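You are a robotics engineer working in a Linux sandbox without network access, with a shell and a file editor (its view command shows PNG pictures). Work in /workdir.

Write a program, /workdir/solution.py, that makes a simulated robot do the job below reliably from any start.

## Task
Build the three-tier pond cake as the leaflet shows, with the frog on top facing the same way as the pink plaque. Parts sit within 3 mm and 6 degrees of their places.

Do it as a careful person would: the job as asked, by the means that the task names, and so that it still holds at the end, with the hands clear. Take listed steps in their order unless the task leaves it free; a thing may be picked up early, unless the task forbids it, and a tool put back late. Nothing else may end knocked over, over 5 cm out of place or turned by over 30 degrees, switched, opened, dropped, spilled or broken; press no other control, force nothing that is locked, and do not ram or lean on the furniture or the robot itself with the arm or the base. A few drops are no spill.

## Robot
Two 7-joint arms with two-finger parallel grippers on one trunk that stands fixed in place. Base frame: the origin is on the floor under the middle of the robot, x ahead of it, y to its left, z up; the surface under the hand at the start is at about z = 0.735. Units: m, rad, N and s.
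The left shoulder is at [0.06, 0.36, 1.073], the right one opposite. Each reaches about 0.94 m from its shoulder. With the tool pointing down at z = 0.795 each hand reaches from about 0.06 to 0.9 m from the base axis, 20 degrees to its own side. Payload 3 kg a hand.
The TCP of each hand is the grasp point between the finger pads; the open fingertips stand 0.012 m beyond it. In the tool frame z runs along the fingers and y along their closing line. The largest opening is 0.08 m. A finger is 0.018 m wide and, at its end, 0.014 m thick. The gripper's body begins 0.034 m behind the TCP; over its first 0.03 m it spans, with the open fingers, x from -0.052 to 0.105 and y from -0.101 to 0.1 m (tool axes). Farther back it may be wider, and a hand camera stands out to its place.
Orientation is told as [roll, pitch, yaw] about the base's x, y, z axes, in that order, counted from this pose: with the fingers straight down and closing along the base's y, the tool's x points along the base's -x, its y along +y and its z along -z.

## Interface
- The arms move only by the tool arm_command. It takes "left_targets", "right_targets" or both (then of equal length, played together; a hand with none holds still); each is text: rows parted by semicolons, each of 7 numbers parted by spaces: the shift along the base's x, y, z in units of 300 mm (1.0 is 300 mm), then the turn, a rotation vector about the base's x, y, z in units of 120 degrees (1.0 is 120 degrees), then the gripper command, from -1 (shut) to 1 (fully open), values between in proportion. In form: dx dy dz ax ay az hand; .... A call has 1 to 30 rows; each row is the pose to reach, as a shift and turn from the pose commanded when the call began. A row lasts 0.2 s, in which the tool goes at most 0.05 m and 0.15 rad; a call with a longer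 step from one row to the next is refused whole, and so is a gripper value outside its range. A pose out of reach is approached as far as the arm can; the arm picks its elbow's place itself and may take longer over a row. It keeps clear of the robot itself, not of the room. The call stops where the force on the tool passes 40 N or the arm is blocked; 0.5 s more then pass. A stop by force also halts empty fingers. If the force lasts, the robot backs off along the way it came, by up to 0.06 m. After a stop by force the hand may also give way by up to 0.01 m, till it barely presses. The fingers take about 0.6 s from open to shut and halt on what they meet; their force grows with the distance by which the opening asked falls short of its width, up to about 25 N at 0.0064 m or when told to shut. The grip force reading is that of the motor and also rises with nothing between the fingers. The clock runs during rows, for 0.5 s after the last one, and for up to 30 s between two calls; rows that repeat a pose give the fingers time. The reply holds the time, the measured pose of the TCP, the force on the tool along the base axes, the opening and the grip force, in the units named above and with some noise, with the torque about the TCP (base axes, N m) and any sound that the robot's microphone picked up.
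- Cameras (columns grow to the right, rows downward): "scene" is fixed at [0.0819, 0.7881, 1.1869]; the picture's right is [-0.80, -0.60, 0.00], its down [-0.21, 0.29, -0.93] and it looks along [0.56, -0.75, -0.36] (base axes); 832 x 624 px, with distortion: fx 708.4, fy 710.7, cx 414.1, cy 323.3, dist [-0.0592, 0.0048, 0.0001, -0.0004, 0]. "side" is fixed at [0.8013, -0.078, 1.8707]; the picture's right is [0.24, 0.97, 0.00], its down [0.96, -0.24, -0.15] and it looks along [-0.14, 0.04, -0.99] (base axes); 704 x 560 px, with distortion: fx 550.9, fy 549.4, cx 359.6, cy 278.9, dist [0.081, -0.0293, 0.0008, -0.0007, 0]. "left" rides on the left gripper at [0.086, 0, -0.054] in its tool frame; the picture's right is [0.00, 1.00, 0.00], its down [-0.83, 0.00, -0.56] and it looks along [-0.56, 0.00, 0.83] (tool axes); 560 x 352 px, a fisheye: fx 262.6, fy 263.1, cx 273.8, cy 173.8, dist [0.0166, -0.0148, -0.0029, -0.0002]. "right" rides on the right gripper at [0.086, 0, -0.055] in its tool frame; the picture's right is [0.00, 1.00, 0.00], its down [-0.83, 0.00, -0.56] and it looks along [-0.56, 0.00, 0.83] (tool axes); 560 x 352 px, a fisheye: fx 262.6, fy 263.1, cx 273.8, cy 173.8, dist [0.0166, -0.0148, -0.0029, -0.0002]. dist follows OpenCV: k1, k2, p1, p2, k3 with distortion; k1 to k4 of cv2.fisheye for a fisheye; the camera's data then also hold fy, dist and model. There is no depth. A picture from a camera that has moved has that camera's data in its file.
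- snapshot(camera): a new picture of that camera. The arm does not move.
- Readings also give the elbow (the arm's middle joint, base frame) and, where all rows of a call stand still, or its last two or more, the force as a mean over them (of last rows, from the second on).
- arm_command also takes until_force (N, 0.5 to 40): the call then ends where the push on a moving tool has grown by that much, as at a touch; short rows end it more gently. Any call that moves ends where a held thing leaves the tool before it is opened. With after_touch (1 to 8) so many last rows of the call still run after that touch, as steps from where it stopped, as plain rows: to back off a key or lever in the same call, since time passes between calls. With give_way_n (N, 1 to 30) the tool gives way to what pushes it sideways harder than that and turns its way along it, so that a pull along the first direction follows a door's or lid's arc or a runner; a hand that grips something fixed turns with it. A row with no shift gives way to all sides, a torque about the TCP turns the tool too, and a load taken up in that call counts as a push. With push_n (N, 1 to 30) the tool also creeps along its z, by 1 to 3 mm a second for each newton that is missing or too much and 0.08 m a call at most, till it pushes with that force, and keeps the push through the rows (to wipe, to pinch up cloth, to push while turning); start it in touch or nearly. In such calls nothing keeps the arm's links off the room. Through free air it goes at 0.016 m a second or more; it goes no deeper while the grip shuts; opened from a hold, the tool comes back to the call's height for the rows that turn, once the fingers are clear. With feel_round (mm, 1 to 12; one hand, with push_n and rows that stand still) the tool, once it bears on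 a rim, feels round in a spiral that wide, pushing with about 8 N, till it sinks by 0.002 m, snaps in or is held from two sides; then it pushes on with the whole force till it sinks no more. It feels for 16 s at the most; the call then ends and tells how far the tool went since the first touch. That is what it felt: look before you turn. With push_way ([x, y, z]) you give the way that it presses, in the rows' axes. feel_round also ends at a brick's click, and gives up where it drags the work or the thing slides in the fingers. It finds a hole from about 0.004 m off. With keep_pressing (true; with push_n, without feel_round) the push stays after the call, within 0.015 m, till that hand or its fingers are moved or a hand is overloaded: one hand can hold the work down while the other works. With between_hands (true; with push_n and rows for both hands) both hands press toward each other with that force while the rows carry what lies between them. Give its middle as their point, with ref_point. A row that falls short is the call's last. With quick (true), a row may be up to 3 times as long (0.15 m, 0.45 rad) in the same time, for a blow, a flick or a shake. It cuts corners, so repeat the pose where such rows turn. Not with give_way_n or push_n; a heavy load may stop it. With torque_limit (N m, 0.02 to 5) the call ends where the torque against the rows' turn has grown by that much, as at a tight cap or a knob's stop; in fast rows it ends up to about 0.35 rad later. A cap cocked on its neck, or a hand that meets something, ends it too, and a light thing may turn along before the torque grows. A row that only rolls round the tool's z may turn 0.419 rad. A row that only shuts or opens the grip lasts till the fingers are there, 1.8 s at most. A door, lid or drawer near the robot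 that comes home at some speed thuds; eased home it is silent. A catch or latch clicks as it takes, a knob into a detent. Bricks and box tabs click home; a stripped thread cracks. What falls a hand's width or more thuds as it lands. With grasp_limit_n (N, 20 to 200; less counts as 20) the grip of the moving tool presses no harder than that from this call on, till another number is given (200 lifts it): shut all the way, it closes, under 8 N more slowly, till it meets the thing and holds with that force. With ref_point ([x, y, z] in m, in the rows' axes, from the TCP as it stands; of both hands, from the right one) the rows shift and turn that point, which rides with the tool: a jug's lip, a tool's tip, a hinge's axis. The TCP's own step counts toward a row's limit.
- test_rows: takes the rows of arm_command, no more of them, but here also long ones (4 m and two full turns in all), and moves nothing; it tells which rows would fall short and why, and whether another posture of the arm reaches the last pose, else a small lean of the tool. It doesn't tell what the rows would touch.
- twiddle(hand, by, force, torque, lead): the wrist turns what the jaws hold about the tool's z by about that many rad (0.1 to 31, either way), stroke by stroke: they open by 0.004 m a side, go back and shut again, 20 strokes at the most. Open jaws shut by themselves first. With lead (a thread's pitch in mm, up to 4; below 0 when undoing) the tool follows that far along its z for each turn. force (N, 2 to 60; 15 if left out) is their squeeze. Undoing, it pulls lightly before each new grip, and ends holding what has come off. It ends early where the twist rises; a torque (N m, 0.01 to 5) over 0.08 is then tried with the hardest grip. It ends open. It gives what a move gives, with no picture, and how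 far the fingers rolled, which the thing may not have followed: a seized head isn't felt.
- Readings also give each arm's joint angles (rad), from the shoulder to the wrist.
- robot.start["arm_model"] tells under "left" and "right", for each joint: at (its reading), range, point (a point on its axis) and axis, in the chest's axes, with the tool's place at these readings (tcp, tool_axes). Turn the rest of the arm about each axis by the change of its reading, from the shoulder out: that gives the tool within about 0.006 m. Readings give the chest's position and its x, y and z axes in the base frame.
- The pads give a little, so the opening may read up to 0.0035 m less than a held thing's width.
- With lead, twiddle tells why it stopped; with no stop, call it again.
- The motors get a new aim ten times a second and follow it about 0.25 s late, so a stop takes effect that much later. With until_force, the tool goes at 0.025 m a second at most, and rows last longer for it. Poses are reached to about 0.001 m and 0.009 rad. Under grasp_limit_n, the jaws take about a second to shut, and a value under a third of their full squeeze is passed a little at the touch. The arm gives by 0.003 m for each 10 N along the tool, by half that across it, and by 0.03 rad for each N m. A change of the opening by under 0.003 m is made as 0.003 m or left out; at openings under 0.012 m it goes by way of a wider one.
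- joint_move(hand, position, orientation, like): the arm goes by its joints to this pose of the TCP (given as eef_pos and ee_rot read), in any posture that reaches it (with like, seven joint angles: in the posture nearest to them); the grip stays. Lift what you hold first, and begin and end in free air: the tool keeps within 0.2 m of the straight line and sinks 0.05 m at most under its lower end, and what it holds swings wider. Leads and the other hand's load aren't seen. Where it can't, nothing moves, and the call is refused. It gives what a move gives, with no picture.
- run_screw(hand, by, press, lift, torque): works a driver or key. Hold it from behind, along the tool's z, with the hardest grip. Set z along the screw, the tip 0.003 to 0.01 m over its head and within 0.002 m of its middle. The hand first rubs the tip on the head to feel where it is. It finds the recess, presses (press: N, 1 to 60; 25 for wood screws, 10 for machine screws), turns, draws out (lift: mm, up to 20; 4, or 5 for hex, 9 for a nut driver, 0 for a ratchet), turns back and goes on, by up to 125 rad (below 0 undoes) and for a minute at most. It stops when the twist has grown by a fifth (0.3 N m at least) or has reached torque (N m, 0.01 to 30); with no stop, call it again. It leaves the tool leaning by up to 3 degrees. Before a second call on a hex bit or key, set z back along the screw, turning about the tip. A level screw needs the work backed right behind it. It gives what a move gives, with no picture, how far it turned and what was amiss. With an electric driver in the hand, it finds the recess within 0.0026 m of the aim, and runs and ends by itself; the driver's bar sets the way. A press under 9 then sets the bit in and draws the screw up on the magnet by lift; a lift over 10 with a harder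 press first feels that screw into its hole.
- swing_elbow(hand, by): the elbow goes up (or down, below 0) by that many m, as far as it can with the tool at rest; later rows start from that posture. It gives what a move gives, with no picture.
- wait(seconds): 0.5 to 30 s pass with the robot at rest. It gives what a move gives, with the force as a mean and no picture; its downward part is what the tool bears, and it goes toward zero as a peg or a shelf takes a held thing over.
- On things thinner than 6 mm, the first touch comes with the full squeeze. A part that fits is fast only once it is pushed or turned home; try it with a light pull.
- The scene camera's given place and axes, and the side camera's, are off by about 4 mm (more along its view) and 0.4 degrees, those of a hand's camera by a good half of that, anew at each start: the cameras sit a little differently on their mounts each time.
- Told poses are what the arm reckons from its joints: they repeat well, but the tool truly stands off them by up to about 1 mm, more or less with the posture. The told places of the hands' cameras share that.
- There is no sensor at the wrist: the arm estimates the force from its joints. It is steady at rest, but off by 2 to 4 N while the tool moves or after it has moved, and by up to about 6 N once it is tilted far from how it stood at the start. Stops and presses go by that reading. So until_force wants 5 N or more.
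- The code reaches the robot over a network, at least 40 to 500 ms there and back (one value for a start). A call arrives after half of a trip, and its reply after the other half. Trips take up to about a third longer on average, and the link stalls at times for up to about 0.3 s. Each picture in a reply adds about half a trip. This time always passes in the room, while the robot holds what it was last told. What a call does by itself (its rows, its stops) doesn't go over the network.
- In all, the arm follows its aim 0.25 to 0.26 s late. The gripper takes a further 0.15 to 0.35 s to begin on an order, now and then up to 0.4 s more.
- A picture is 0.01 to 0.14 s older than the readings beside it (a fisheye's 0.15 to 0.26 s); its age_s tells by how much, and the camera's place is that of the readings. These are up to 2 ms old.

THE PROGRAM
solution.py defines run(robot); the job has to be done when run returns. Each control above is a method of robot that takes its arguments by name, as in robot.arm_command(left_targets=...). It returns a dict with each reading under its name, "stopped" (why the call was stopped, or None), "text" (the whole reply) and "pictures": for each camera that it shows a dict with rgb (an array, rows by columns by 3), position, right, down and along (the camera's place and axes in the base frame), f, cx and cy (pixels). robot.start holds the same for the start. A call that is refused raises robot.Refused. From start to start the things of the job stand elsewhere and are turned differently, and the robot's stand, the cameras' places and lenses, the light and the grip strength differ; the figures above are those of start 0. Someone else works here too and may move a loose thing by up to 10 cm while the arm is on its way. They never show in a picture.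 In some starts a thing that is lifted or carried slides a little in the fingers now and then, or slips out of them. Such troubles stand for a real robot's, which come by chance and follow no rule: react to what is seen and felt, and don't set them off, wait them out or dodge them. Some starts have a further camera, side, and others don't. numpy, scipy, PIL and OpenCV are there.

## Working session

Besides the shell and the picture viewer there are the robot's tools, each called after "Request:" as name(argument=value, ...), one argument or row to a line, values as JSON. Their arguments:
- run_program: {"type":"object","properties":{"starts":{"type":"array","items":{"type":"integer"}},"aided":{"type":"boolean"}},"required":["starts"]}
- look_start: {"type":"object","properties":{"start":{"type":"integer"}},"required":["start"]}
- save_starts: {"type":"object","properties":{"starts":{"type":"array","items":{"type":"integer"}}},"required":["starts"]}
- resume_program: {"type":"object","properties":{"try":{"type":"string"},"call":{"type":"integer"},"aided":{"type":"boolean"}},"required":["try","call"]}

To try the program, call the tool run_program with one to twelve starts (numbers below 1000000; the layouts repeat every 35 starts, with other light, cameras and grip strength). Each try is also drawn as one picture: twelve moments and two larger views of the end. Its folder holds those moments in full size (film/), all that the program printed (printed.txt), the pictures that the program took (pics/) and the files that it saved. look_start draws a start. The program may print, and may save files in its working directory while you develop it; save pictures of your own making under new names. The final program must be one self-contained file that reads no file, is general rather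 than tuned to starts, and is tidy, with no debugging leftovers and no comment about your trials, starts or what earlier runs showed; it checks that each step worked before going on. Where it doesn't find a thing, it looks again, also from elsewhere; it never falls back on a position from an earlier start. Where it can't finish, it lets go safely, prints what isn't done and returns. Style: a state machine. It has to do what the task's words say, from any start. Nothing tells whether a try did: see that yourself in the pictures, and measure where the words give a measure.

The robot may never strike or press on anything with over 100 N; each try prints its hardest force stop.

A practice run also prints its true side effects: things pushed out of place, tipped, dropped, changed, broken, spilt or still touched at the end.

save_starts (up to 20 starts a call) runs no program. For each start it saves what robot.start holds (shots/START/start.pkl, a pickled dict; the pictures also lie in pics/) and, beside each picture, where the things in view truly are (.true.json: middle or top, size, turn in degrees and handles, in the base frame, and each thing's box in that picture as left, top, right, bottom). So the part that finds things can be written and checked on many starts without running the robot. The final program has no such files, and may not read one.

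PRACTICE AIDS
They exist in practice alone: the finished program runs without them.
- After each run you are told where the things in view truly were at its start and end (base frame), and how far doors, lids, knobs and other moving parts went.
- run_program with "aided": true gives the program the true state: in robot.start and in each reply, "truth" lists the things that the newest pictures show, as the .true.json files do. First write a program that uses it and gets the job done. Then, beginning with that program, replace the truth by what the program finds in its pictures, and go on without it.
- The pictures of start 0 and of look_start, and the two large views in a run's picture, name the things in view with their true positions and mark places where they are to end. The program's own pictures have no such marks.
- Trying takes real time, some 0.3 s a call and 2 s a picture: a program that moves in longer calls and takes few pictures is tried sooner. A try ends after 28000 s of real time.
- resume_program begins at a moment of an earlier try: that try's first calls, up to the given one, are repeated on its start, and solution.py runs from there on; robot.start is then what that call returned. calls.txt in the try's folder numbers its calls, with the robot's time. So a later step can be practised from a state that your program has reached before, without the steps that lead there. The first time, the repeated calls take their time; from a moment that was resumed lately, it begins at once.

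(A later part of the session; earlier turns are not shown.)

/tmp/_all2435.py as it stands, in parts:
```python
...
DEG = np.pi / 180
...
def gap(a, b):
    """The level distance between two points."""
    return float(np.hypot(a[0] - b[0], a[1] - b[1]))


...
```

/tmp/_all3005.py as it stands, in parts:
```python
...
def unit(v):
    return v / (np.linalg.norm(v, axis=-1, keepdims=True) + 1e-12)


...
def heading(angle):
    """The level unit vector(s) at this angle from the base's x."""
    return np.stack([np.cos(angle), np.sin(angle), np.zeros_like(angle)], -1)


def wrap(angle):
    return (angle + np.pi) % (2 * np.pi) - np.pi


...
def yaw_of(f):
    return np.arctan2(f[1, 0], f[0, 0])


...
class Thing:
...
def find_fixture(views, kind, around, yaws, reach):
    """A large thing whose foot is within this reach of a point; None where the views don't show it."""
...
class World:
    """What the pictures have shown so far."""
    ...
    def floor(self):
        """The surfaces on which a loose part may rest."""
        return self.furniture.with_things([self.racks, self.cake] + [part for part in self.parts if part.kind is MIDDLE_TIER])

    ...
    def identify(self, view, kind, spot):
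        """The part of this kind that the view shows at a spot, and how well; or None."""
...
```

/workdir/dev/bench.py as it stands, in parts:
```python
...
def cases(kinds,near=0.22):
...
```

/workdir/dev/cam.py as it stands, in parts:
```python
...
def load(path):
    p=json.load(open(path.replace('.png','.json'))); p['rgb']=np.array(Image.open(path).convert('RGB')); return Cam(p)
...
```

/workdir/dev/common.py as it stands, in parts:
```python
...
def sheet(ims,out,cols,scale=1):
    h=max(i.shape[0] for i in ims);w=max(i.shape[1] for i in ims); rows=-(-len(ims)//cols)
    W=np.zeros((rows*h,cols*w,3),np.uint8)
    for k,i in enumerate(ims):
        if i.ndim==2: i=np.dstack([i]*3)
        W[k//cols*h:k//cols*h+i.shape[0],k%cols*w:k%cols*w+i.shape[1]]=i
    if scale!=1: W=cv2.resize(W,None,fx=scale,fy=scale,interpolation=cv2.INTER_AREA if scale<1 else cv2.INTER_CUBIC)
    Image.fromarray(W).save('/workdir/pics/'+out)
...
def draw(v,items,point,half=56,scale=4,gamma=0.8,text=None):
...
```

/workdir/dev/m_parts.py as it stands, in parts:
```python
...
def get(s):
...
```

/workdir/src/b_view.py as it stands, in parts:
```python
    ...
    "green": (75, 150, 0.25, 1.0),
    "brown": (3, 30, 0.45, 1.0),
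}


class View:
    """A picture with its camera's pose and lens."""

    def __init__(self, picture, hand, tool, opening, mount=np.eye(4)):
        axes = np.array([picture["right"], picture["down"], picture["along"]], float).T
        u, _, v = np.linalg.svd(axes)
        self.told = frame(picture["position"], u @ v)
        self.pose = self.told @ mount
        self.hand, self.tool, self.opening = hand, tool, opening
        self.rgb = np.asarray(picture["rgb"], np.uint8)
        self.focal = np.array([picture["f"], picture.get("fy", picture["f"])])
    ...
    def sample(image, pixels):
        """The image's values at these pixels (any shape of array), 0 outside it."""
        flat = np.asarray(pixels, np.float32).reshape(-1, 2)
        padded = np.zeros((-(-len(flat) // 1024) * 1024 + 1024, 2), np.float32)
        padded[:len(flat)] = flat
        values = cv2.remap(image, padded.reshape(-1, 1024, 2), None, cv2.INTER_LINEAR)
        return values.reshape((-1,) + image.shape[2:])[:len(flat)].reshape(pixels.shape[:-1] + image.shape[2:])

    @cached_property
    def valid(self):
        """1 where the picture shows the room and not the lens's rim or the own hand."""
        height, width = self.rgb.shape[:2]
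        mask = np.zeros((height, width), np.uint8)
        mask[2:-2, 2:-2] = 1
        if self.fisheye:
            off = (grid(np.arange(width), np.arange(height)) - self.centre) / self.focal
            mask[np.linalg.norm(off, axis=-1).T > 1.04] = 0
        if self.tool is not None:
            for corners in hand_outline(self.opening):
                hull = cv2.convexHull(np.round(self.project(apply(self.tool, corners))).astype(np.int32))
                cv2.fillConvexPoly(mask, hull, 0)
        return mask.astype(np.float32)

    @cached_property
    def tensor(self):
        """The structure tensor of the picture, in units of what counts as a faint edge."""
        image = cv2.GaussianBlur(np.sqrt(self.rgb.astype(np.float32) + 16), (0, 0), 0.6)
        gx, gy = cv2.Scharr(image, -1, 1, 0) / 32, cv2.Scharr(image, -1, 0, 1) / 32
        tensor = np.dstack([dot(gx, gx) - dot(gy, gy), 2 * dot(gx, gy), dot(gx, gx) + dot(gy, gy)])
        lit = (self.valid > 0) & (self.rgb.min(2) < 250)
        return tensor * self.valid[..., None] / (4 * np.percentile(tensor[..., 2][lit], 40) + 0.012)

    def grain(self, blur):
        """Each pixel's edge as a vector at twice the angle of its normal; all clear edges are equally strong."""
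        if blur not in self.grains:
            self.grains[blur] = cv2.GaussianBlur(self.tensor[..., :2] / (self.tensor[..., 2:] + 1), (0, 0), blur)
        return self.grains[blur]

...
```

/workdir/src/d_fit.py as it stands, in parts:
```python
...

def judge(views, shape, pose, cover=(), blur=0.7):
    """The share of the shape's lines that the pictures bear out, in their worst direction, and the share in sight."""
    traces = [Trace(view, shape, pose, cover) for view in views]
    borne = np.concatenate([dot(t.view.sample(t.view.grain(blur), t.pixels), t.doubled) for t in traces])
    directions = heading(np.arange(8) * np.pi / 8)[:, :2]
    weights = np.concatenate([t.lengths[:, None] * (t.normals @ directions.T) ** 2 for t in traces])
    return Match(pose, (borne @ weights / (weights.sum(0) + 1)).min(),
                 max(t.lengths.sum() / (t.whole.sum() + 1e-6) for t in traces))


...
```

```bash
cd /workdir; cat src/g_world.py; cat dev/common.py dev/m_parts.py dev/t_scan.py dev/build.sh dev/recorder.py
```

```text
# ---------------------------------------------------------------- what stands where

CELL = 2 * MM
MAP_CORNER, MAP_SIZE = np.array([0.1, -0.8]), (560, 800)

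# The table's top and the furniture round it, as seen from the racks, which are screwed to the table.
TABLE_X, TABLE_Y = (-0.235, 0.335), (-0.28, 0.77)
WALL_HEIGHT, SHELF_HEIGHT, TROLLEY_HEIGHT = 3.0, 0.29, 0.1
TALLEST_PART = 0.11


class Terrain:
    """How high things stand over each spot."""

    def __init__(self, heights, things=()):
        self.spread = {0: heights.copy()}
        for thing in things:
            points = apply(thing.pose, thing.kind.shape.skin)
            np.maximum.at(self.spread[0], self._cells(points), points[:, 2].astype(np.float32))

    @staticmethod
    def _cells(points):
        return tuple(np.clip(((points[..., k] - MAP_CORNER[k]) / CELL).astype(int), 0, MAP_SIZE[k] - 1) for k in (0, 1))

    def with_things(self, things):
        return Terrain(self.spread[0], things)

    def top(self, points, radius=CELL):
        """The greatest height within the radius of each point."""
        steps = int(np.ceil(radius / CELL))
        if steps not in self.spread:
            squares = int(np.ceil(steps * 0.41))
            wider = cv2.dilate(self.spread[0], None, iterations=squares)
            self.spread[steps] = cv2.dilate(wider, cv2.getStructuringElement(cv2.MORPH_CROSS, (3, 3)),
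                                            iterations=steps - squares)
        return self.spread[steps][self._cells(points)]


def map_points(stride=1):
    x, y = ((np.arange(0, size, stride) + 0.5) * CELL + corner for size, corner in zip(MAP_SIZE, MAP_CORNER))
    return grid(x, y, [TABLE_Z])[:, :, 0]


def peaks(heat, points, apart, least):
    """The points at the heat's peaks, the highest first."""
    heat = heat.copy()
    while heat.max() > least:
        point = points.reshape(-1, 3)[heat.argmax()]
        heat[np.linalg.norm(points[..., :2] - point[:2], axis=-1) < apart] = 0
        yield point


def resting_freedoms(thing, spread=3 * MM):
    """How a thing that rests on a level surface may differ from its pose."""
    turns = [pivot(axis, thing.middle, 8 * DEG) for axis in (UP, thing.pose[:3, 2])[:1 + thing.lying]]
    return slides([spread, spread, 0.02 * MM]) + turns


def spins(kind, step):
    return np.arange(0, kind.repeat - 1e-6, step) if kind.repeat else np.zeros(1)


def resting_poses(kind, point):
    """For each way in which a part can rest on a level surface, its poses with its middle over this point."""
    middle = np.mean(kind.body)
    ways = [(0, middle, [0]), (90, kind.width / 2, np.arange(0, 360, 15)), (180, kind.body[1] - middle, [0])]
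    turns = spins(kind, 20 * DEG) if kind.keyed else spins(kind, 9 * DEG)[:4]
    for lean, height, yaws in ways[:3 if kind.topples else 1]:
        axes = [euler("ZYZ", yaw * DEG, lean * DEG, spin) for yaw in yaws for spin in turns[::1 + (len(yaws) > 1)]]
        yield [frame(point + UP * height - a[:, 2] * middle, a) for a in axes]


def best_spin(views, kind, pose, shifts):
    """The pose turned about its own axis, and shifted, to where it fits best."""
    turned = [pose @ standing(0, 0, 0, spin) for spin in spins(kind, 9 * DEG)]
    return search(views, kind.shape, turned, shifts, 1.0)[0][1]


def in_sight(view, points, cover):
    seen = view.shows(points)
    for thing in cover:
        seen &= ~thing.hides(view.eye, points)
    return seen


def colour_share(view, part, cover):
    """How much of what the view shows of a part has its colour."""
    points = apply(part.pose, part.kind.shape.hull)
    found = view.sample(view.colour(part.kind.colour), view.project(points[in_sight(view, points, cover)]))
    return found.sum() / (len(found) + 1e-6)


def find_fixture(views, kind, around, yaws, reach):
    """A large thing whose foot is within this reach of a point; None where the views don't show it."""
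    poses = [standing(*(around + shift)[:2], TABLE_Z, yaw) for shift in square(reach, 0.05) for yaw in yaws]
    matches = []
    for _, pose in search(views, kind.shape, poses, square(0.025, 0.004), 2.0, rough=False)[:3]:
        pose = refine(views, kind.shape, pose, resting_freedoms(Thing(kind, pose), 0.005), reaches=(5, 4, 3, 2, 1.5, 1))
        matches.append(judge(views, kind.shape, pose, blur=2.0))
    best = max(matches, key=lambda match: match.quality)
    return Thing(kind, best.pose) if best.quality > kind.least / 2 else None


def find_cake(views):
    """The large cake; the pattern of its holes tells where its front, with the plaque, is."""
    points = map_points(4) + UP * 0.07
    teal = sum(view.sample(view.colour(CAKE.colour), view.project(points)) for view in views)
    teal = ndimage.uniform_filter(teal, 19)
    return find_fixture(views, CAKE, points.reshape(-1, 3)[teal.argmax()], np.arange(0, 360, 5) * DEG, 0)


class World:
    """What the pictures have shown so far."""

    def __init__(self, cake, racks, leaflet):
        self.cake, self.racks, self.leaflet = cake, racks, leaflet
        self.parts = []
        self.seats = [Seat(step, kind, carrier, standing(x * MM, y * MM, foot * MM))
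                      for step, kind, carrier, places, foot in STEPS for x, y in places]
        x, y = self.on_table(map_points())
        self.furniture = Terrain(np.float32(TABLE_Z + np.select(
            [y < TABLE_Y[0], x > TABLE_X[1], y > TABLE_Y[1] + 0.03], [WALL_HEIGHT, SHELF_HEIGHT, TROLLEY_HEIGHT])))

    def on_table(self, points):
        return np.moveaxis(apply(np.linalg.inv(self.racks.pose), points)[..., :2], -1, 0)

    def over_table(self, points, margin):
        x, y = self.on_table(points)
        return (x > TABLE_X[0] + margin) & (x < TABLE_X[1] - margin) & (y > TABLE_Y[0] + margin) & (y < TABLE_Y[1] - margin)

    def things(self, but=()):
        return [thing for thing in [self.cake, self.racks, self.leaflet] + self.parts if thing not in but]

    def terrain(self, but=()):
        return self.furniture.with_things(self.things(but))

    def terrain_unseen(self):
        """The terrain if a part may stand anywhere."""
        return Terrain(np.maximum(self.terrain().spread[0], TABLE_Z + TALLEST_PART))

    def loose(self, kind):
        seated = [seat.part for seat in self.seats]
        return [part for part in self.parts if part.kind is kind and part not in seated]

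    def missing(self, kind):
        return sum(seat.kind is kind for seat in self.seats) - sum(part.kind is kind for part in self.parts)

    def seat_pose(self, seat):
        return self.cake.pose @ seat.place

    def carrier(self, seat):
        return next(thing for thing in self.things() if thing.kind is seat.carrier)

    def forget(self, part):
        self.parts.remove(part)
        for seat in self.seats:
            if seat.part is part:
                seat.part = None

    def confirm(self, views, part, reach, also=()):
        """Where the views show a part that should be within this reach of its known pose; else None."""
        kind, cover = part.kind, self.things(but=[part]) + list(also)
        nearby = [shifted(part.pose, shift) for shift in square(reach, reach)] if reach > 0.02 else [part.pose]
        pose = search(views, kind.shape, nearby, square(min(reach, 0.02), 1.5 * MM), 1.5, rough=False)[0][1]
        pose = best_spin(views, kind, pose, square(2 * MM, 1 * MM))
        pose = refine(views, kind.shape, pose, resting_freedoms(Thing(kind, pose)), cover)
        match = judge(views, kind.shape, pose, cover)
        return match if match.quality > kind.least and match.shown > 0.25 else None

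    def floor(self):
        """The surfaces on which a loose part may rest."""
        return self.furniture.with_things([self.racks, self.cake] + [part for part in self.parts if part.kind is MIDDLE_TIER])

    def _unexplained(self, view):
        """A mask of the pixels that show no known thing, but for the bare tops of the racks and the cake."""
        mask = view.valid.copy()

        def fill(pose, points, value):
            cv2.fillConvexPoly(mask, cv2.convexHull(np.round(view.project(apply(pose, points))).astype(np.int32)), value)

        fill(self.cake.pose, CAKE.shape.hull, 0)
        fill(self.cake.pose, circle(36)[0] * 0.104 + UP * 0.07, 1)
        for thing in (self.cake, self.racks):
            for pixel in Trace(view, thing.kind.shape, thing.pose).pixels:
                cv2.circle(mask, np.round(pixel).astype(int), 4, 0, -1)
        for thing in [self.leaflet] + self.parts:
            fill(thing.pose, thing.kind.shape.hull, 0)
        return mask * view.valid

    def spots(self, views, kind):
        """The places on the floor where the views show something new of a part's colour, the likeliest first."""
        points = map_points(2)
        points[..., 2] = self.floor().top(points)
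        lifted = points + UP * (0.025 if kind.topples and kind is not BULRUSH else 0.8 * kind.grip)
        total, weights = 0, 0.1
        for view in views:
            free, pixels = self._unexplained(view), view.project(lifted)
            cue = view.colour(kind.colour) * (3 * view.busy if kind.colour == "white" else 1)
            weight = view.sample(free, pixels) * (0.25 / np.linalg.norm(lifted - view.eye, axis=-1)) ** 4
            total, weights = total + weight * view.sample(cue, pixels), weights + weight
        heat = ndimage.gaussian_filter(total / weights, max(kind.width, 0.02) / (8 * CELL))
        heat *= self.over_table(points, 0.005) & (points[..., 2] < TABLE_Z + 0.2)
        return list(itertools.islice(peaks(heat, points, 0.025, 0.06), 25))

    def clear_views(self, views, spot, distance):
        """The views that show the room over a spot from within this distance, the nearest first."""
        room = spot + UP * 0.02 + square(0.012, 0.012)
        near = sorted(views, key=lambda view: np.linalg.norm(view.eye - spot))
        return [view for view in near if np.linalg.norm(view.eye - spot - UP * 0.02) < distance
                and in_sight(view, room, [self.cake, self.leaflet] + self.parts).mean() > 0.7]

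    def taken(self, spot):
        return any(gap(part.middle, spot) < part.kind.width / 2 + 0.004 and abs(part.middle[2] - spot[2]) < 0.06
                   for part in self.parts)

    def identify(self, view, kind, spot):
        """The part of this kind that the view shows at a spot, and how well; or None."""
        floor, cover, shape = self.floor(), self.things(), kind.shape
        holes = apply(self.racks.pose, np.c_[np.r_[RACK_HOLES, PILLAR_RACK_HOLES], np.full(16, RACK_HEIGHT)] * MM)
        poses = [frame(hole - UP * kind.pin) for hole in holes if gap(hole, spot) < 0.04 and kind.width < 0.028]
        shifts = square(0.012 + kind.width / 4 + 0.02 * (not kind.topples), 2 * MM)
        for z in {TABLE_Z, round(float(spot[2]), 3)}:
            for way in resting_poses(kind, np.r_[spot[:2], z]):
                poses += [pose for _, pose in search([view], shape, way, shifts, 1.2)[:1 + len(way) // 20]]
        best = None
        for pose in poses:
            pose = best_spin([view], kind, pose, square(2 * MM, 1 * MM))
            part = Thing(kind, refine([view], shape, pose, resting_freedoms(Thing(kind, pose)), cover))
            match = judge([view], shape, part.pose, cover)
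            if (match.shown > 0.4 and match.quality > (best[0] if best else kind.least) and rests_on(floor, part)
                    and colour_share(view, part, cover) > 0.4):
                best = match.quality, part
        return best

    def add(self, sightings):
        """Takes in the best of these sightings as far as parts of their kind are missing."""
        for _, part in sorted(filter(None, sightings), key=lambda sighting: -sighting[0]):
            if self.missing(part.kind) and not any(overlap(part, other) for other in self.parts):
                self.parts.append(part)


def rests_on(floor, part):
    """Whether the part neither floats over the floor nor is sunk in it by more than its pin."""
    points = apply(part.pose, part.kind.shape.hull)
    over = points[:, 2] - floor.top(points)
    return over.min() < 5 * MM and np.mean(over < -4 * MM) < 0.15


def overlap(part, other):
    """Whether the two would take up the same room."""
    middle, radius = part.kind.shape.ball
    points = apply(other.pose, other.kind.shape.hull)
    return np.linalg.norm(points - apply(part.pose, middle[None]), axis=1).min() < 0.45 * min(radius, part.kind.width)


PARTS = (MIDDLE_TIER, SMALL_TIER, LILY_PAD, FROG, BULRUSH, PINK_LILY, YELLOW_LILY, PILLAR, WHITE_LILY)
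import sys, glob, json, pickle, time
sys.path.insert(0,'/workdir/dev')
from PIL import Image
def _src(names):
    return ''.join(open(f).read() for f in sorted(glob.glob('/workdir/src/*.py')) if f.split('/')[-1][0] in names)
import os
_f='/tmp/_all%d.py'%os.getpid(); open(_f,'w').write(_src('abcdefghijk'))
exec(compile(open(_f).read(),_f,'exec'))
from cam import start as load_start, truth as load_truth
def tool_of(r,h): return frame(r[h+'_eef_pos'],Rotation.from_euler('xyz',r[h+'_ee_rot']).as_matrix()@np.diag([-1.,1,-1]))
def start_views(s):
    st=load_start(s)
    return {c:View(p,c,tool_of(st,c) if c in HANDS else None,0.08) for c,p in st['pictures'].items()}
def sheet(ims,out,cols,scale=1):
    h=max(i.shape[0] for i in ims);w=max(i.shape[1] for i in ims); rows=-(-len(ims)//cols)
    W=np.zeros((rows*h,cols*w,3),np.uint8)
    for k,i in enumerate(ims):
        if i.ndim==2: i=np.dstack([i]*3)
        W[k//cols*h:k//cols*h+i.shape[0],k%cols*w:k%cols*w+i.shape[1]]=i
    if scale!=1: W=cv2.resize(W,None,fx=scale,fy=scale,interpolation=cv2.INTER_AREA if scale<1 else cv2.INTER_CUBIC)
    Image.fromarray(W).save('/workdir/pics/'+out)
def load_run(run):
    """list of (tag, view, truth, hand) for the snapshots of a recorded run, and the log"""
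    d=f'/workdir/runs/{run}'; L=pickle.load(open(d+'/log.pkl','rb'))
    files=[f for f in sorted(glob.glob(d+'/pics/*.png'),key=lambda f:int(f.split('/')[-1].split('_')[0]) if f.split('/')[-1][0].isdigit() else -1) if f.split('/')[-1][0].isdigit() and not f.split('/')[-1].startswith('000')]
    out=[]; last=L[0][2]; k=0
    for i,(n,kw,r,tag) in enumerate(L):
        if 'left_eef_pos' in r: last=r
        if n=='snapshot':
            c=kw['camera']; f=files[k]; k+=1; assert f.endswith(c+'.png'),(f,c)
            p=dict(r['pictures'][c]); p['rgb']=np.array(Image.open(f).convert('RGB'))
            v=View(p,c,tool_of(last,c),last[c+'_opening']) if c in HANDS else View(p,c,None,0)
            v.picture=p; v.call=i; v.file=f; v.hand=c; v.tag=tag; v.truth=r.get('truth',[])
            out.append(v)
    return out,L
def crop(v,point,half=60,scale=4,im=None):
    u=v.project(np.array(point,float)); im=v.rgb if im is None else im
    M=np.array([[scale,0,scale*(half-u[0])],[0,scale,scale*(half-u[1])]],float)
    return cv2.warpAffine(im,M,(2*half*scale,2*half*scale),flags=cv2.INTER_CUBIC),M
def draw(v,items,point,half=56,scale=4,gamma=0.8,text=None):
    im,M=crop(v,point,half,scale); im=(255*(im/255)**gamma).astype(np.uint8)
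    for it in items:
        t=Trace(v,it[0],it[1]); col=it[2] if len(it)>2 else (255,0,0)
        for u,n,l in zip(t.pixels,t.normals,t.lengths):
            if l<=0: continue
            d=np.array([n[1],-n[0]])*min(l,2)*0.35
            a,b=[tuple(int(x) for x in np.round((M[:,:2]@q+M[:,2])*16)) for q in (u-d,u+d)]
            cv2.line(im,a,b,col,1,cv2.LINE_AA,4)
    if text: cv2.putText(im,str(text),(3,14),0,0.45,(255,255,0),1,cv2.LINE_AA)
    return im
from fitmodel import *
np.set_printoptions(precision=1,suppress=True,linewidth=200)
def cake(p=(126,7,108,70.5,5.3,71,2.9,71)):
    rb,hb,r,h,hi,zi,ho,zo=p
    S=[drum(rb,0,hb,weight=0.3),drum(r,hb,h,weight=0.3)]
    for at in ring_of(4,42.5,np.pi/4): S+=[disc(8.1,71.7,at),disc(hi,zi,at,0.5)]
    for a in (0,50,-50,100,-100,148,-148,180):
        at=88*heading(np.array(a*DEG))[:2]; S+=[disc(5.6,71.7,at),disc(ho,zo,at,0.5)]
    return Shape(S)
RUNS={}
def get(s):
    if s not in RUNS:
        V,L=load_run(f'011_start{s}')
        t=[t for t in L[0][2]['truth'] if 'large' in t['name']][0]
        pose=standing(*t['centre'][:2],0.735,(t['yaw']-90)*DEG)
        f=f'/tmp/mounts{s}.pkl'
        if not os.path.exists(f):
            pickle.dump(calibrate([v for v in V if v.tag[0] in('calib','survey') and gap(v.eye,pose[:3,3])<0.3],cake(),pose),open(f,'wb'))
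        fit,M=pickle.load(open(f,'rb'))
        for v in V: v.pose=v.told@M[v.hand]
        RUNS[s]=(V,L,fit,pose,M)
    return RUNS[s]
STARTS=(2,26,9,12,14,33)
def items_of(name,top,n=99,near=0.22):
    out=[]
    for s in STARTS:
        V=get(s)[0]
        for v in V:
            if v.tag[0]=='close' and name in v.tag[1]:
                t=[t for t in v.truth if name in t['name'] and gap(t['centre'],v.tag[2])<0.002]
                if not t or abs(t[0]['foot_top_z'][1]-0.735-top*MM)>0.002 or t[0]['tilt']>5: continue
                t=t[0]; pose=standing(*t['centre'][:2],0.735,(t['yaw']-90)*DEG)
                vs=[v]+[w for w in V if w is not v and w.tag[0]=='close' and np.linalg.norm(w.eye-t['centre'])<near and any(gap(u['centre'],t['centre'])<0.002 for u in w.truth) and w.sample(w.valid,w.project(np.array(t['centre'])))>0.9][:2]
                out.append(dict(views=vs,pose=pose,free=slides([0.6*MM,0.6*MM,0.2*MM])+[pivot(UP,pose[:3,3],0.4*DEG)]))
    return out[:n]
if __name__=='__main__':
    items=[]
    for s in STARTS:
        V,L,fit,pose,M=get(s)
        print(s,(fit-pose)[:3,3]*1000,{h:np.r_[M[h][:3,3]*1000,Rotation.from_matrix(M[h][:3,:3]).as_rotvec()/DEG*10] for h in M})
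        items.append(dict(views=[v for v in V if v.tag[0] in('calib','survey') and gap(v.eye,pose[:3,3])<0.35],pose=fit,free=slides([0.1*MM]*2)))
    x,S=fit_dims(cake,(126,7,108,70.5,5.3,71.3,2.9,71.3),0.7,items,reaches=(2,2,1.5,1,1)); print(x)
    ims=[draw(v,[(S,items[k]['fit'])],items[k]['pose'][:3,3]+[0,0,0.05],130,2) for k in (0,1,2) for v in items[k]['views'][:2]]
    sheet(ims,'o.png',3)
from m_parts import *
NAME={'cake pillar':PILLAR,'lily pad':LILY_PAD,'middle cake tier':MIDDLE_TIER,'pink sugar lily':PINK_LILY,'small cake tier':SMALL_TIER,'sugar frog':FROG,'white sugar lily':WHITE_LILY,'yellow sugar lily':YELLOW_LILY}
for k in PARTS: k.least=0.05
for s in [int(a) for a in sys.argv[1:]] or STARTS:
    V,L,fit,pose,M=get(s)
    ov=[v for v in V if v.tag[0]=='overview']
    cake=Thing(CAKE,fit)
    racks=find_fixture(ov,RACKS,cake.pose[:3,3]+[0,-0.285,0],[0],0.05)
    leaf=find_fixture(ov,LEAFLET,racks.pose[:3,3]+[0.19,0.03,0],np.arange(-20,21,4)*DEG,0.05)
    print(s,[(np.r_[x.pose[:2,3]*1000,yaw_of(x.pose)/DEG],round(judge(ov,x.kind.shape,x.pose,blur=2.0).quality,2)) for x in(cake,racks,leaf)])
    W=World(cake,racks,leaf)
    vs=[v for v in V if v.tag[0] in('survey',)]; cl=[v for v in V if v.tag[0] in('close',)]
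    T=[]
    for v in V:
        for t in v.truth:
            if t['name'] in NAME and not any(gap(t['centre'],u['centre'])<0.003 for u in T): T.append(t)
    for kind in PARTS:
        t0=time.time(); spots=W.spots(vs,kind); out=[]; S=[]
        for sp in spots:
            near=W.clear_views(vs+(cl if kind.sight<0.3 else []),sp,kind.sight+0.04)
            tt=min([t for t in T if NAME[t['name']] is kind],key=lambda t:gap(t['centre'],sp),default=None)
            d=gap(tt['centre'],sp) if tt else 0
            if not near: out.append(f'[noview {d*1000:.0f}]' if d<0.03 else '.'); continue
            r=W.identify(near[0],kind,sp); S.append(r)
            if not r: out.append(f'[none {d*1000:.0f}]' if d<0.03 else 'x'); continue
            q,p=r
            c=apply(p.pose,np.array([[0,0,p.kind.shape.hull[:,2].max()/2]]))[0]
            e=gap(tt['centre'],c) if tt else 0
            tilt=np.degrees(np.arccos(np.clip(p.pose[2,2],-1,1)))
            out.append(f"{q:.2f}/{tilt:.0f}"+(f"(OK{e*1000:.0f})" if e<0.006 and (not tt or abs(tilt-tt['tilt'])<20) else f"(BAD{e*1000:.0f},{tt['tilt']})" if d<0.03 else ''))
        W.add(S)
        print('  ',kind.name,'MISSING' if W.missing(kind) else '',f'{time.time()-t0:.1f}s',' '.join(out))
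#!/bin/bash
# usage: build.sh [extra files]; writes solution.py = src + extras + recorder
cd /workdir; cat src/*.py "$@" dev/recorder.py > solution.py; python -m py_compile solution.py && wc -l solution.py


# ---- development only: records every call
import pickle as _pickle, time as _time


class _Recorder:
    def __init__(self, robot):
        self._robot, self.Refused, self.start = robot, robot.Refused, robot.start
        self.log = [("start", {}, self._light(robot.start), None)]
        self.tag = None
        self.t0 = _time.time()

    @staticmethod
    def _light(reply):
        r = dict(reply)
        r["pictures"] = {c: {k: v for k, v in p.items() if k != "rgb"} for c, p in (reply.get("pictures") or {}).items()}
        return r

    def __getattr__(self, name):
        def call(**kw):
            t = _time.time()
            try:
                reply = getattr(self._robot, name)(**kw)
            except self.Refused as e:
                self.log.append((name, kw, {"refused": str(e)}, self.tag))
                raise
            light = self._light(reply)
            light["wall"] = (t - self.t0, _time.time() - t)
            self.log.append((name, kw, light, self.tag))
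            return reply
        return call


_run = run


def run(robot):
    rec = _Recorder(robot)
    try:
        _run(rec)
    finally:
        _pickle.dump(rec.log, open("log.pkl", "wb"))
        print("calls", len(rec.log), "wall", round(_time.time() - rec.t0), "in calls", round(sum(l[2].get("wall", (0, 0))[1] for l in rec.log)))
```

```bash
cd /workdir; cat dev/bench.py dev/bench2.py dev/collect1.py; ls runs shots | head -80
```

```text
from m_parts import *
NAME={'cake pillar':PILLAR,'lily pad':LILY_PAD,'middle cake tier':MIDDLE_TIER,'pink sugar lily':PINK_LILY,'small cake tier':SMALL_TIER,'sugar frog':FROG,'white sugar lily':WHITE_LILY,'yellow sugar lily':YELLOW_LILY}
def true_pose(t,kind):
    h=kind.shape.hull[:,2].max() if kind is not WHITE_LILY else 0.037
    R=euler('ZY',(t['yaw']+90)*DEG,t['tilt']*DEG) if t['tilt']>5 else euler('Z',(t['yaw']-90)*DEG)
    p=frame(np.array(t['centre'])-R[:,2]*h/2,R)
    z={0:t['foot_top_z'][0],90:0.735+kind.width/2,180:0.735+kind.body[1]}[int(round(t['tilt']/90)*90)]
    return at_height(p,z)
def cases(kinds,near=0.22):
    out=[]
    for s in STARTS:
        V=get(s)[0]; T=[]
        for v in V:
            for t in v.truth:
                if t['name'] in NAME and not any(gap(t['centre'],u['centre'])<0.003 for u in T): T.append(t)
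        for v in V:
            if v.tag[0]!='close': continue
            for t in T:
                kind=NAME[t['name']]; c=np.array(t['centre'])
                if kind in kinds and np.linalg.norm(v.eye-c)<near and v.shows(c+square(0.02,0.02)).all() and not Thing(CAKE,get(s)[2]).hides(v.eye,c[None])[0]:
                    out.append((s,v,kind,true_pose(t,kind),t))
    return out
def thin(self,blur,k=1.0,wide=3.0,sub=1.0):
    key=(blur,k,wide,sub)
    if key not in self.grains:
        T=self.tensor; e=T[...,2]
        ang=0.5*np.arctan2(T[...,1],T[...,0]); d=np.dstack([np.cos(ang),np.sin(ang)]).astype(np.float32)*1.3
        px=grid(np.arange(e.shape[1]),np.arange(e.shape[0])).swapaxes(0,1).astype(np.float32)
        m=np.sqrt(e); side=np.maximum(cv2.remap(m,px+d,None,cv2.INTER_LINEAR),0)+cv2.remap(m,px-d,None,cv2.INTER_LINEAR)
        ridge=np.maximum(m-side/2,0)
        w=ridge/(0.25*m+0.5*k)
        g=T[...,:2]/(np.hypot(T[...,0],T[...,1])+1e-6)[...,None]*np.minimum(w,1)[...,None]
        self.grains[key]=(cv2.GaussianBlur(g,(0,0),blur)-sub*cv2.GaussianBlur(g,(0,0),wide))*2
    return self.grains[key]
def dog(self,blur,wide=3.0,sub=1.0,c=1):
    key=('d',blur,wide,sub,c)
    if key not in self.grains:
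        g=self.tensor[...,:2]/(self.tensor[...,2:]+c)
        self.grains[key]=(cv2.GaussianBlur(g,(0,0),blur)-sub*cv2.GaussianBlur(g,(0,0),wide))*2
    return self.grains[key]
def div(self,blur,wide=3.0,sub=1.0,c=1,s=2):
    key=('v',blur,wide,sub,c,s)
    if key not in self.grains:
        g=self.tensor[...,:2]/(0.5*self.tensor[...,2]+cv2.GaussianBlur(self.tensor[...,2],(0,0),s)+c)[...,None]
        self.grains[key]=(cv2.GaussianBlur(g,(0,0),blur)-sub*cv2.GaussianBlur(g,(0,0),wide))*3
    return self.grains[key]
if __name__=='__main__':
    C=cases([WHITE_LILY,PINK_LILY,YELLOW_LILY,PILLAR,FROG]); rng=np.random.default_rng(0)
    C=[c for c in C if c[2] in(WHITE_LILY,FROG) or c[4]['tilt']>5 or rng.random()<0.15]; print(len(C))
    out=[]
    for s,v,kind,p,t in C:
        ax=p[:3,2]
        ds=range(-10,11,5) if t['tilt']==90 else [0]
        p=search([v],kind.shape,[motion([pivot(UP,p[:3,3]+ax*0.02,DEG)],[d])@p@standing(0,0,0,a) for d in ds for a in (spins(kind,6*DEG)[:6] if kind is not FROG else [0])],square(0.004,0.7*MM),0.7,False)[0][1]
        p=best_spin([v],kind,p,square(1*MM,0.5*MM)); p=refine([v],kind.shape,p,resting_freedoms(Thing(kind,p)))
        F=[]
        spots=[np.r_[t['centre'][:2],0.735]]
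        for sp in spots:
            for way in resting_poses(kind,sp):
                for q,f in search([v],kind.shape,way,square(0.016,2*MM),1.2)[:10]:
                    if f[:3,2]@ax>0.9 and gap(f[:3,3],p[:3,3])<0.008: continue
                    f=best_spin([v],kind,f,square(2*MM,1*MM)); f=refine([v],kind.shape,f,resting_freedoms(Thing(kind,f)))
                    if f[:3,2]@ax>0.9 and gap(f[:3,3],p[:3,3])<0.008: continue
                    F.append(f)
        out.append((s,v.call,kind.name,t['tilt'],p,F))
        v.grains={}
    pickle.dump(out,open('/tmp/bench.pkl','wb'))
from bench import *
B=pickle.load(open('/tmp/bench.pkl','rb')); K={k.name:k for k in PARTS}
M={'cur':lambda v:dog(v,0.7,3,0)/2,'dog':lambda v:dog(v,0.5,2.5),'dog4':lambda v:dog(v,0.5,2.5,1,4),'dog.5':lambda v:dog(v,0.5,3,0.6,3),'div':lambda v:div(v,0.5,3,1),'div.5':lambda v:div(v,0.5,3,0.5),'div0':lambda v:div(v,0.5,3,0),'thin0':lambda v:thin(v,0.6,1,3,0),'thin':lambda v:thin(v,0.6,1,3,1),'thin.5':lambda v:thin(v,0.6,1,3,0.5),'think.5':lambda v:thin(v,0.6,0.5,3,0.7)}
R={}
for s,call,name,tilt,p,F in B:
    v=[v for v in get(s)[0] if v.call==call][0]; T=[Trace(v,K[name].shape,q) for q in [p]+F]
    for m,f in M.items():
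        g=f(v); sc=[]
        for t in T:
            borne=dot(v.sample(g,t.pixels),t.doubled); D=heading(np.arange(8)*np.pi/8)[:,:2]; w=t.lengths[:,None]*(t.normals@D.T)**2
            sc.append(((borne@w/(w.sum(0)+1)).min(),borne@t.lengths/t.lengths.sum()))
        sc=np.array(sc)
        for j,n in enumerate(('min','mean')): R.setdefault((name if 'white' in name or 'lily' not in name else 'lily',m,n),[]).append((sc[0,j],sc[1:,j].max()))
    v.grains={}
for k,r in sorted(R.items()):
    r=np.array(r); print(k,len(r),'true',np.round(np.percentile(r[:,0],[5,20,50])*100),'false',np.round(np.percentile(r[:,1],[50,90,100])*100),'ratio',np.round(np.percentile(r[:,0]/r[:,1],[0,10,25,50])*10))


def run(robot):
    arms = {h: Arm(robot, h) for h in HANDS}
    T = {}
    def note(reply):
        for t in reply.get("truth", []):
            for k in list(T):
                if k[0] == t["name"] and np.linalg.norm(np.array(k[1]) - t["centre"]) < 0.01: del T[k]
            T[(t["name"], tuple(t["centre"]))] = t
    note(robot.start)
    def snap(a, tag):
        robot.tag = tag
        note(robot.snapshot(camera=a.hand))
        robot.tag = None
    def P(x, y, z, yaw=0.0, tilt=0.0): return frame((x, y, z), tool_axes(yaw, tilt))
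    ok = lambda h, p: angles_for(h, p)[1]
    PARK = {"left": P(0.40, 0.48, 1.10), "right": P(0.42, -0.36, 1.10)}
    for h, a in arms.items():
        a.swing(P(0.42, 0.26 if h == "left" else -0.33, 1.12))
        snap(a, ("overview",))
    cake = np.array([t for t in T.values() if "large" in t["name"]][0]["centre"])
    def aim(h, target, yaw, tilt, back, height):
        axes = tool_axes(yaw, tilt)
        eye = target - back * heading(np.array(yaw)) + UP * height
        return frame(eye - axes @ [0.086, 0, -0.054], axes)
    def hop(a, pose, z=0.91):
        if a.tool[2, 3] < z - 0.02: a.go(at_height(a.tool, z))
        a.swing(at_height(pose, max(z, pose[2, 3])))
        if pose[2, 3] < z: a.go(pose)
    rng = np.random.default_rng(int(cake[0] * 1e4))
    for h, a in arms.items():
        ys = (0.40, 0.13) if h == "left" else (-0.36, -0.13)
        for dx, dy in ((-0.14, ys[0]), (0.10, ys[0]), (0.10, ys[1]), (-0.14, ys[1])):
            p = P(cake[0] + dx, cake[1] + dy, 0.95)
            while not ok(h, p) and p[0, 3] > 0.6: p[0, 3] -= 0.01
            while not ok(h, p): p[0, 3] += 0.01
            a.swing(p); snap(a, ("survey",))
        top = np.r_[cake[:2], 0.806]
        for yaw in (60, -30, -130):
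            p = aim(h, top, SIDE[h] * yaw * DEG, 0, 0.08, 0.16)
            if ok(h, p):
                hop(a, p); snap(a, ("calib",))
        done = []
        while True:
            todo = [t for t in T.values() if "large" not in t["name"] and (t["centre"][1] > cake[1]) == (h == "left")
                    and all(gap(t["centre"], d) > 0.01 for d in done)]
            if not todo: break
            t = min(todo, key=lambda t: gap(t["centre"], a.tool[:3, 3])); c = np.array(t["centre"]); done.append(c)
            near_high = any(("middle" in o["name"] and gap(o["centre"], c) < 0.14) for o in T.values())
            z = 0.875 if near_high else 0.84 if gap(c, cake) < 0.16 or "pillar" in t["name"] else 0.825
            out = np.arctan2(*(c - SHOULDERS[h])[1::-1])
            far = c[0] > cake[0] + 0.1 and c[1] < cake[1] + 0.05
            wall = c[1] < cake[1] - 0.40
            for tilt in (0, 10, 20, 28):
                yaw = (0 if far else out + rng.uniform(-1.0, 1.0)) if tilt == 0 else out
                p = P(*c[:2], z + (0.02 if tilt else 0), yaw, tilt * DEG)
                if far: p[0, 3] -= 0.03
                if wall: p[1, 3] = cake[1] - 0.40
                if ok(h, p) and ok(h, at_height(p, 0.91)):
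                    try:
                        hop(a, p); snap(a, ("close", t["name"], tuple(c)))
                    except (Trouble, robot.Refused) as e: print(t["name"], e)
                    break
            else: print("no reach", t["name"], c)
        hop(a, PARK[h])
runs:
003_start0
004_start0
005_start0
006_start0
007_start2
008_start2
009_start2
009_start26
010_start0
011_start12
011_start14
011_start2
011_start26
011_start33
011_start9
012_start0
013_start0

shots:
0
1
10
11
12
13
14
15
16
17
18
19
2
20
21
22
23
24
25
26
27
28
29
3
30
31
32
33
34
4
5
6
7
8
9
```

View /workdir/start0/pics/000_side.png

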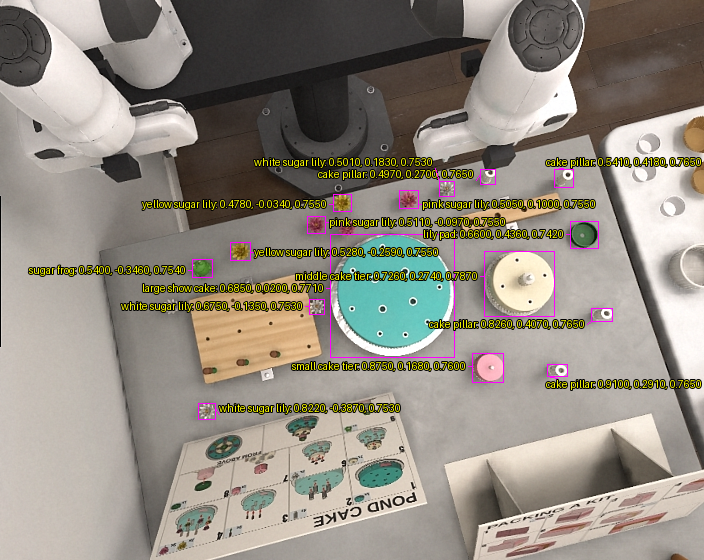

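View /workdir/start0/pics/000_scene.png

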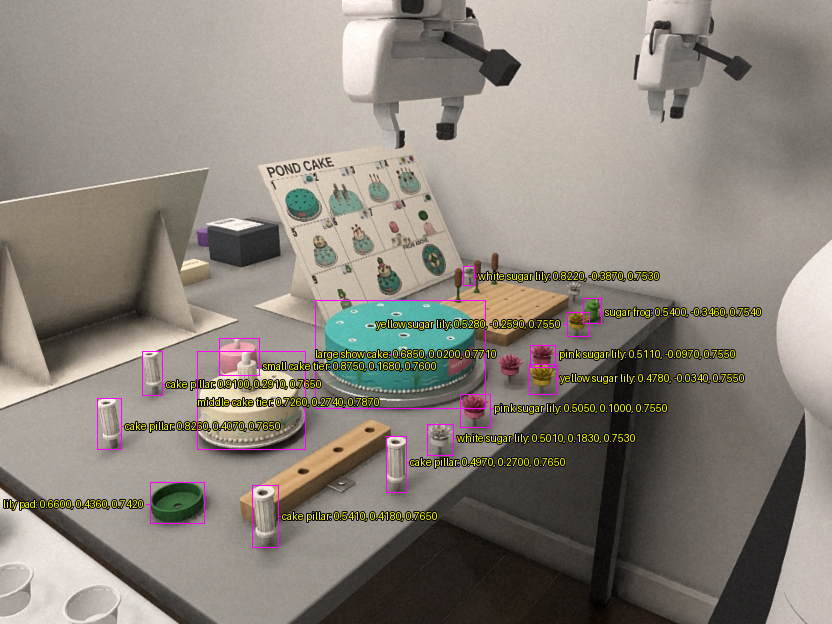

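```bash
cd /workdir; python - <<'E'
import re
p='src/b_view.py'; s=open(p).read()
old=s[s.index('    def grain(self, blur):'):s.index('    @cached_property\n    def busy')]
new='''    @cached_property
    def ridges(self):
        """The crest of each edge as a vector at twice the angle of its normal; all clear edges are equally strong."""
        doubled, strength = unit(self.tensor[..., :2]), np.sqrt(self.tensor[..., 2])
        across = 1.3 * heading(np.arctan2(doubled[..., 1], doubled[..., 0]) / 2)[..., :2]
        pixels = np.dstack(np.indices(strength.shape, np.float32)[::-1])
        beside = sum(cv2.remap(strength, pixels + side * across, None, cv2.INTER_LINEAR) for side in (1, -1)) / 2
        return 2 * doubled * np.clip((strength - beside) / (0.25 * strength + 0.5), 0, 1)[..., None]

    def grain(self, blur):
        """The ridges, blurred by so many pixels."""
        if blur not in self.grains:
            self.grains[blur] = cv2.GaussianBlur(self.ridges, (0, 0), blur) * np.sqrt(blur / SHARP)
        return self.grains[blur]

'''
s=s.replace(old,new)
s=s.replace('''

class View:''','''SHARP = 0.6


class View:''',1)
s=s.replace('''    "brown": (3, 30, 0.45, 1.0),
}
SHARP''','''    "brown": (3, 30, 0.45, 1.0),
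}
SHARP''')
open(p,'w').write(s)
p='src/d_fit.py'; s=open(p).read()
s=s.replace('cover=(), blur=0.7):','cover=(), blur=SHARP):')
open(p,'w').write(s)
E
sed -n 1,18p src/b_view.py
cat > dev/t_id.py <<'E'
from bench import *
import collections
for k in PARTS: k.least=0.02
def world(s):
    f=f'/tmp/world{s}.pkl'
    V,L,fit,pose,M=get(s)
    if not os.path.exists(f):
        ov=[v for v in V if v.tag[0]=='overview']
        racks=find_fixture(ov,RACKS,fit[:3,3]+[0,-0.285,0],[0],0.05)
        leaf=find_fixture(ov,LEAFLET,racks.pose[:3,3]+[0.19,0.03,0],np.arange(-20,21,4)*DEG,0.05)
        print(s,[round(judge(ov,x.kind.shape,x.pose,blur=2.0).quality,2) for x in (racks,leaf)])
        pickle.dump((racks.pose,leaf.pose),open(f,'wb'))
    r,l=pickle.load(open(f,'rb'))
    return World(Thing(CAKE,fit),Thing(RACKS,r),Thing(LEAFLET,l))
def free(s):
    for v in get(s)[0]:
        v.grains={}
        for a in('tensor','ridges','busy','colours'): v.__dict__.pop(a,None)
if __name__=='__main__':
    rng=np.random.default_rng(0)
    kinds=[k for k in PARTS if any(a in k.name for a in sys.argv[1:])] or PARTS
    C=cases(kinds); C=[c for c in C if c[4]['tilt']>5 or c[2] in(WHITE_LILY,FROG,SMALL_TIER,LILY_PAD) or rng.random()<0.4]
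    R=collections.defaultdict(list); last=None
    for s,v,kind,p,t in C:
        if last!=s:
            if last is not None: free(last)
            W=world(s); last=s
        sp=np.r_[t['centre'][:2]+rng.uniform(-0.007,0.007,2),0]; sp[2]=W.floor().top(sp[None])[0]
        t0=time.time(); r=W.identify(v,kind,sp); dt=time.time()-t0
        if r:
            q,part=r; e=gap(part.middle,Thing(kind,p).middle); ok=e<0.005 and part.pose[:3,2]@p[:3,2]>0.9
            if kind is FROG: ok=ok and abs(wrap(yaw_of(part.pose)-yaw_of(p)))<0.2
        else: q,ok,e=0,False,0
        R[kind.name,t['tilt']].append((q,ok,dt))
        if not ok: print('BAD',s,v.call,kind.name,t['tilt'],'dist %.0f'%(np.linalg.norm(v.eye-t['centre'])*1000),'q %.2f e %.0f'%(q,e*1000),r and np.round(part.pose[2,2],1))
    for k,r in sorted(R.items()):
        r=np.array(r); g=r[r[:,1]>0,0]
        print(k,len(r),'ok',len(g),'q',np.round(np.percentile(g,[0,10,50])*100) if len(g) else '','t %.2f'%r[:,2].mean())
E
cd dev; time python t_id.py
```

```text
# ---------------------------------------------------------------- pictures

# Hue from, hue to (degrees), least and greatest saturation.
COLOURS = {
    "teal": (155, 200, 0.22, 1.0),
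    "white": (0, 360, 0.0, 0.33),
    "yellow": (42, 66, 0.55, 1.0),
    "pink": (310, 360, 0.18, 1.0),
    "green": (75, 150, 0.25, 1.0),
    "brown": (3, 30, 0.45, 1.0),
}
SHARP = 0.6


class View:
    """A picture with its camera's pose and lens."""
2 [np.float64(0.73), np.float64(1.1)]
26 [np.float64(0.56), np.float64(0.74)]
BAD 26 40 middle tier 0 dist 215 q 0.50 e 8 1.0
BAD 26 44 pillar 90 dist 167 q 0.63 e 17 0.0
BAD 26 83 white lily 180 dist 179 q 0.68 e 6 -1.0
9 [np.float64(0.6), np.float64(1.13)]
BAD 9 68 white lily 0 dist 166 q 0.17 e 12 0.0
12 [np.float64(0.67), np.float64(1.18)]
BAD 12 37 middle tier 0 dist 210 q 0.73 e 5 1.0
14 [np.float64(0.62), np.float64(1.16)]
BAD 14 41 small tier 0 dist 143 q 0.62 e 20 1.0
BAD 14 41 small tier 0 dist 134 q 0.13 e 33 -1.0
BAD 14 45 small tier 0 dist 215 q 0.00 e 0 None
BAD 14 84 white lily 90 dist 175 q 0.22 e 5 0.0
33 [np.float64(0.65), np.float64(1.1)]
('frog', 0) 7 ok 7 q [57. 61. 72.] t 0.50
('lily pad', 0) 6 ok 6 q [82. 87. 95.] t 0.18
('middle tier', 0) 4 ok 2 q [77. 77. 80.] t 0.17
('pillar', 0) 11 ok 11 q [ 90.  98. 102.] t 0.16
('pillar', 90) 2 ok 1 q [77. 77. 77.] t 0.13
('pink lily', 0) 8 ok 8 q [44. 50. 63.] t 0.37
('small tier', 0) 11 ok 8 q [49. 52. 72.] t 0.14
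('white lily', 0) 29 ok 28 q [24. 28. 41.] t 0.28
('white lily', 90) 1 ok 0 q  t 0.32
('white lily', 180) 1 ok 0 q  t 0.32
('yellow lily', 0) 8 ok 8 q [44. 44. 60.] t 0.31
('yellow lily', 90) 2 ok 2 q [50. 51. 57.] t 0.27
real	0m31.387s
user	0m57.329s
sys	0m0.573s
```

```bash
cd /workdir/dev; cat > t_id2.py <<'E'
from t_id import *
bad=[(26,40,'middle'),(26,44,'pillar'),(26,83,'white'),(9,68,'white'),(12,37,'middle'),(14,41,'small'),(14,45,'small'),(14,84,'white')]
C=cases(PARTS); ims=[]
for s,v,kind,p,t in C:
    if not any(s==a and v.call==b and c in kind.name for a,b,c in bad): continue
    W=world(s); sp=np.r_[t['centre'][:2],0]; sp[2]=W.floor().top(sp[None])[0]
    r=W.identify(v,kind,sp)
    big=kind is MIDDLE_TIER
    ims.append(draw(v,[(kind.shape,r[1].pose)] if r else [],t['centre'],120 if big else 60,2 if big else 4,text=f"{s} {v.call} {kind.name} {t['tilt']} {r and round(r[0],2)}"))
    print(s,v.call,t['name'],t['centre'],t['foot_top_z'],t['tilt'],t['yaw'],r and np.round(r[1].pose[:3,3]*1000))
sheet(ims,'o.png',4,0.8)
E
python t_id2.py
```

```text
26 40 middle cake tier [0.895, 0.277, 0.787] [0.735, 0.84] 0 -26.0 [889. 282. 735.]
26 44 cake pillar [0.653, 0.449, 0.745] [0.731, 0.758] 90 169.0 [647. 419. 745.]
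26 83 white sugar lily [0.664, -0.466, 0.753] [0.735, 0.772] 180 7.0 [ 660. -461.  772.]
9 68 white sugar lily [0.501, -0.329, 0.753] [0.735, 0.772] 0 -140.0 [ 497. -323.  735.]
12 37 middle cake tier [0.593, 0.233, 0.787] [0.735, 0.84] 0 -2.0 [593. 238. 735.]
14 41 small cake tier [0.818, 0.223, 0.76] [0.735, 0.786] 0 -30.0 [799. 228. 735.]
14 41 small cake tier [0.762, 0.233, 0.76] [0.735, 0.786] 0 -33.0 [791. 231. 735.]
14 45 small cake tier [0.818, 0.223, 0.76] [0.735, 0.786] 0 -30.0 None
14 45 small cake tier [0.762, 0.233, 0.76] [0.735, 0.786] 0 -33.0 [762. 234. 735.]
14 84 white sugar lily [0.785, -0.248, 0.746] [0.731, 0.762] 90 -68.0 [ 772. -253.  746.]
```

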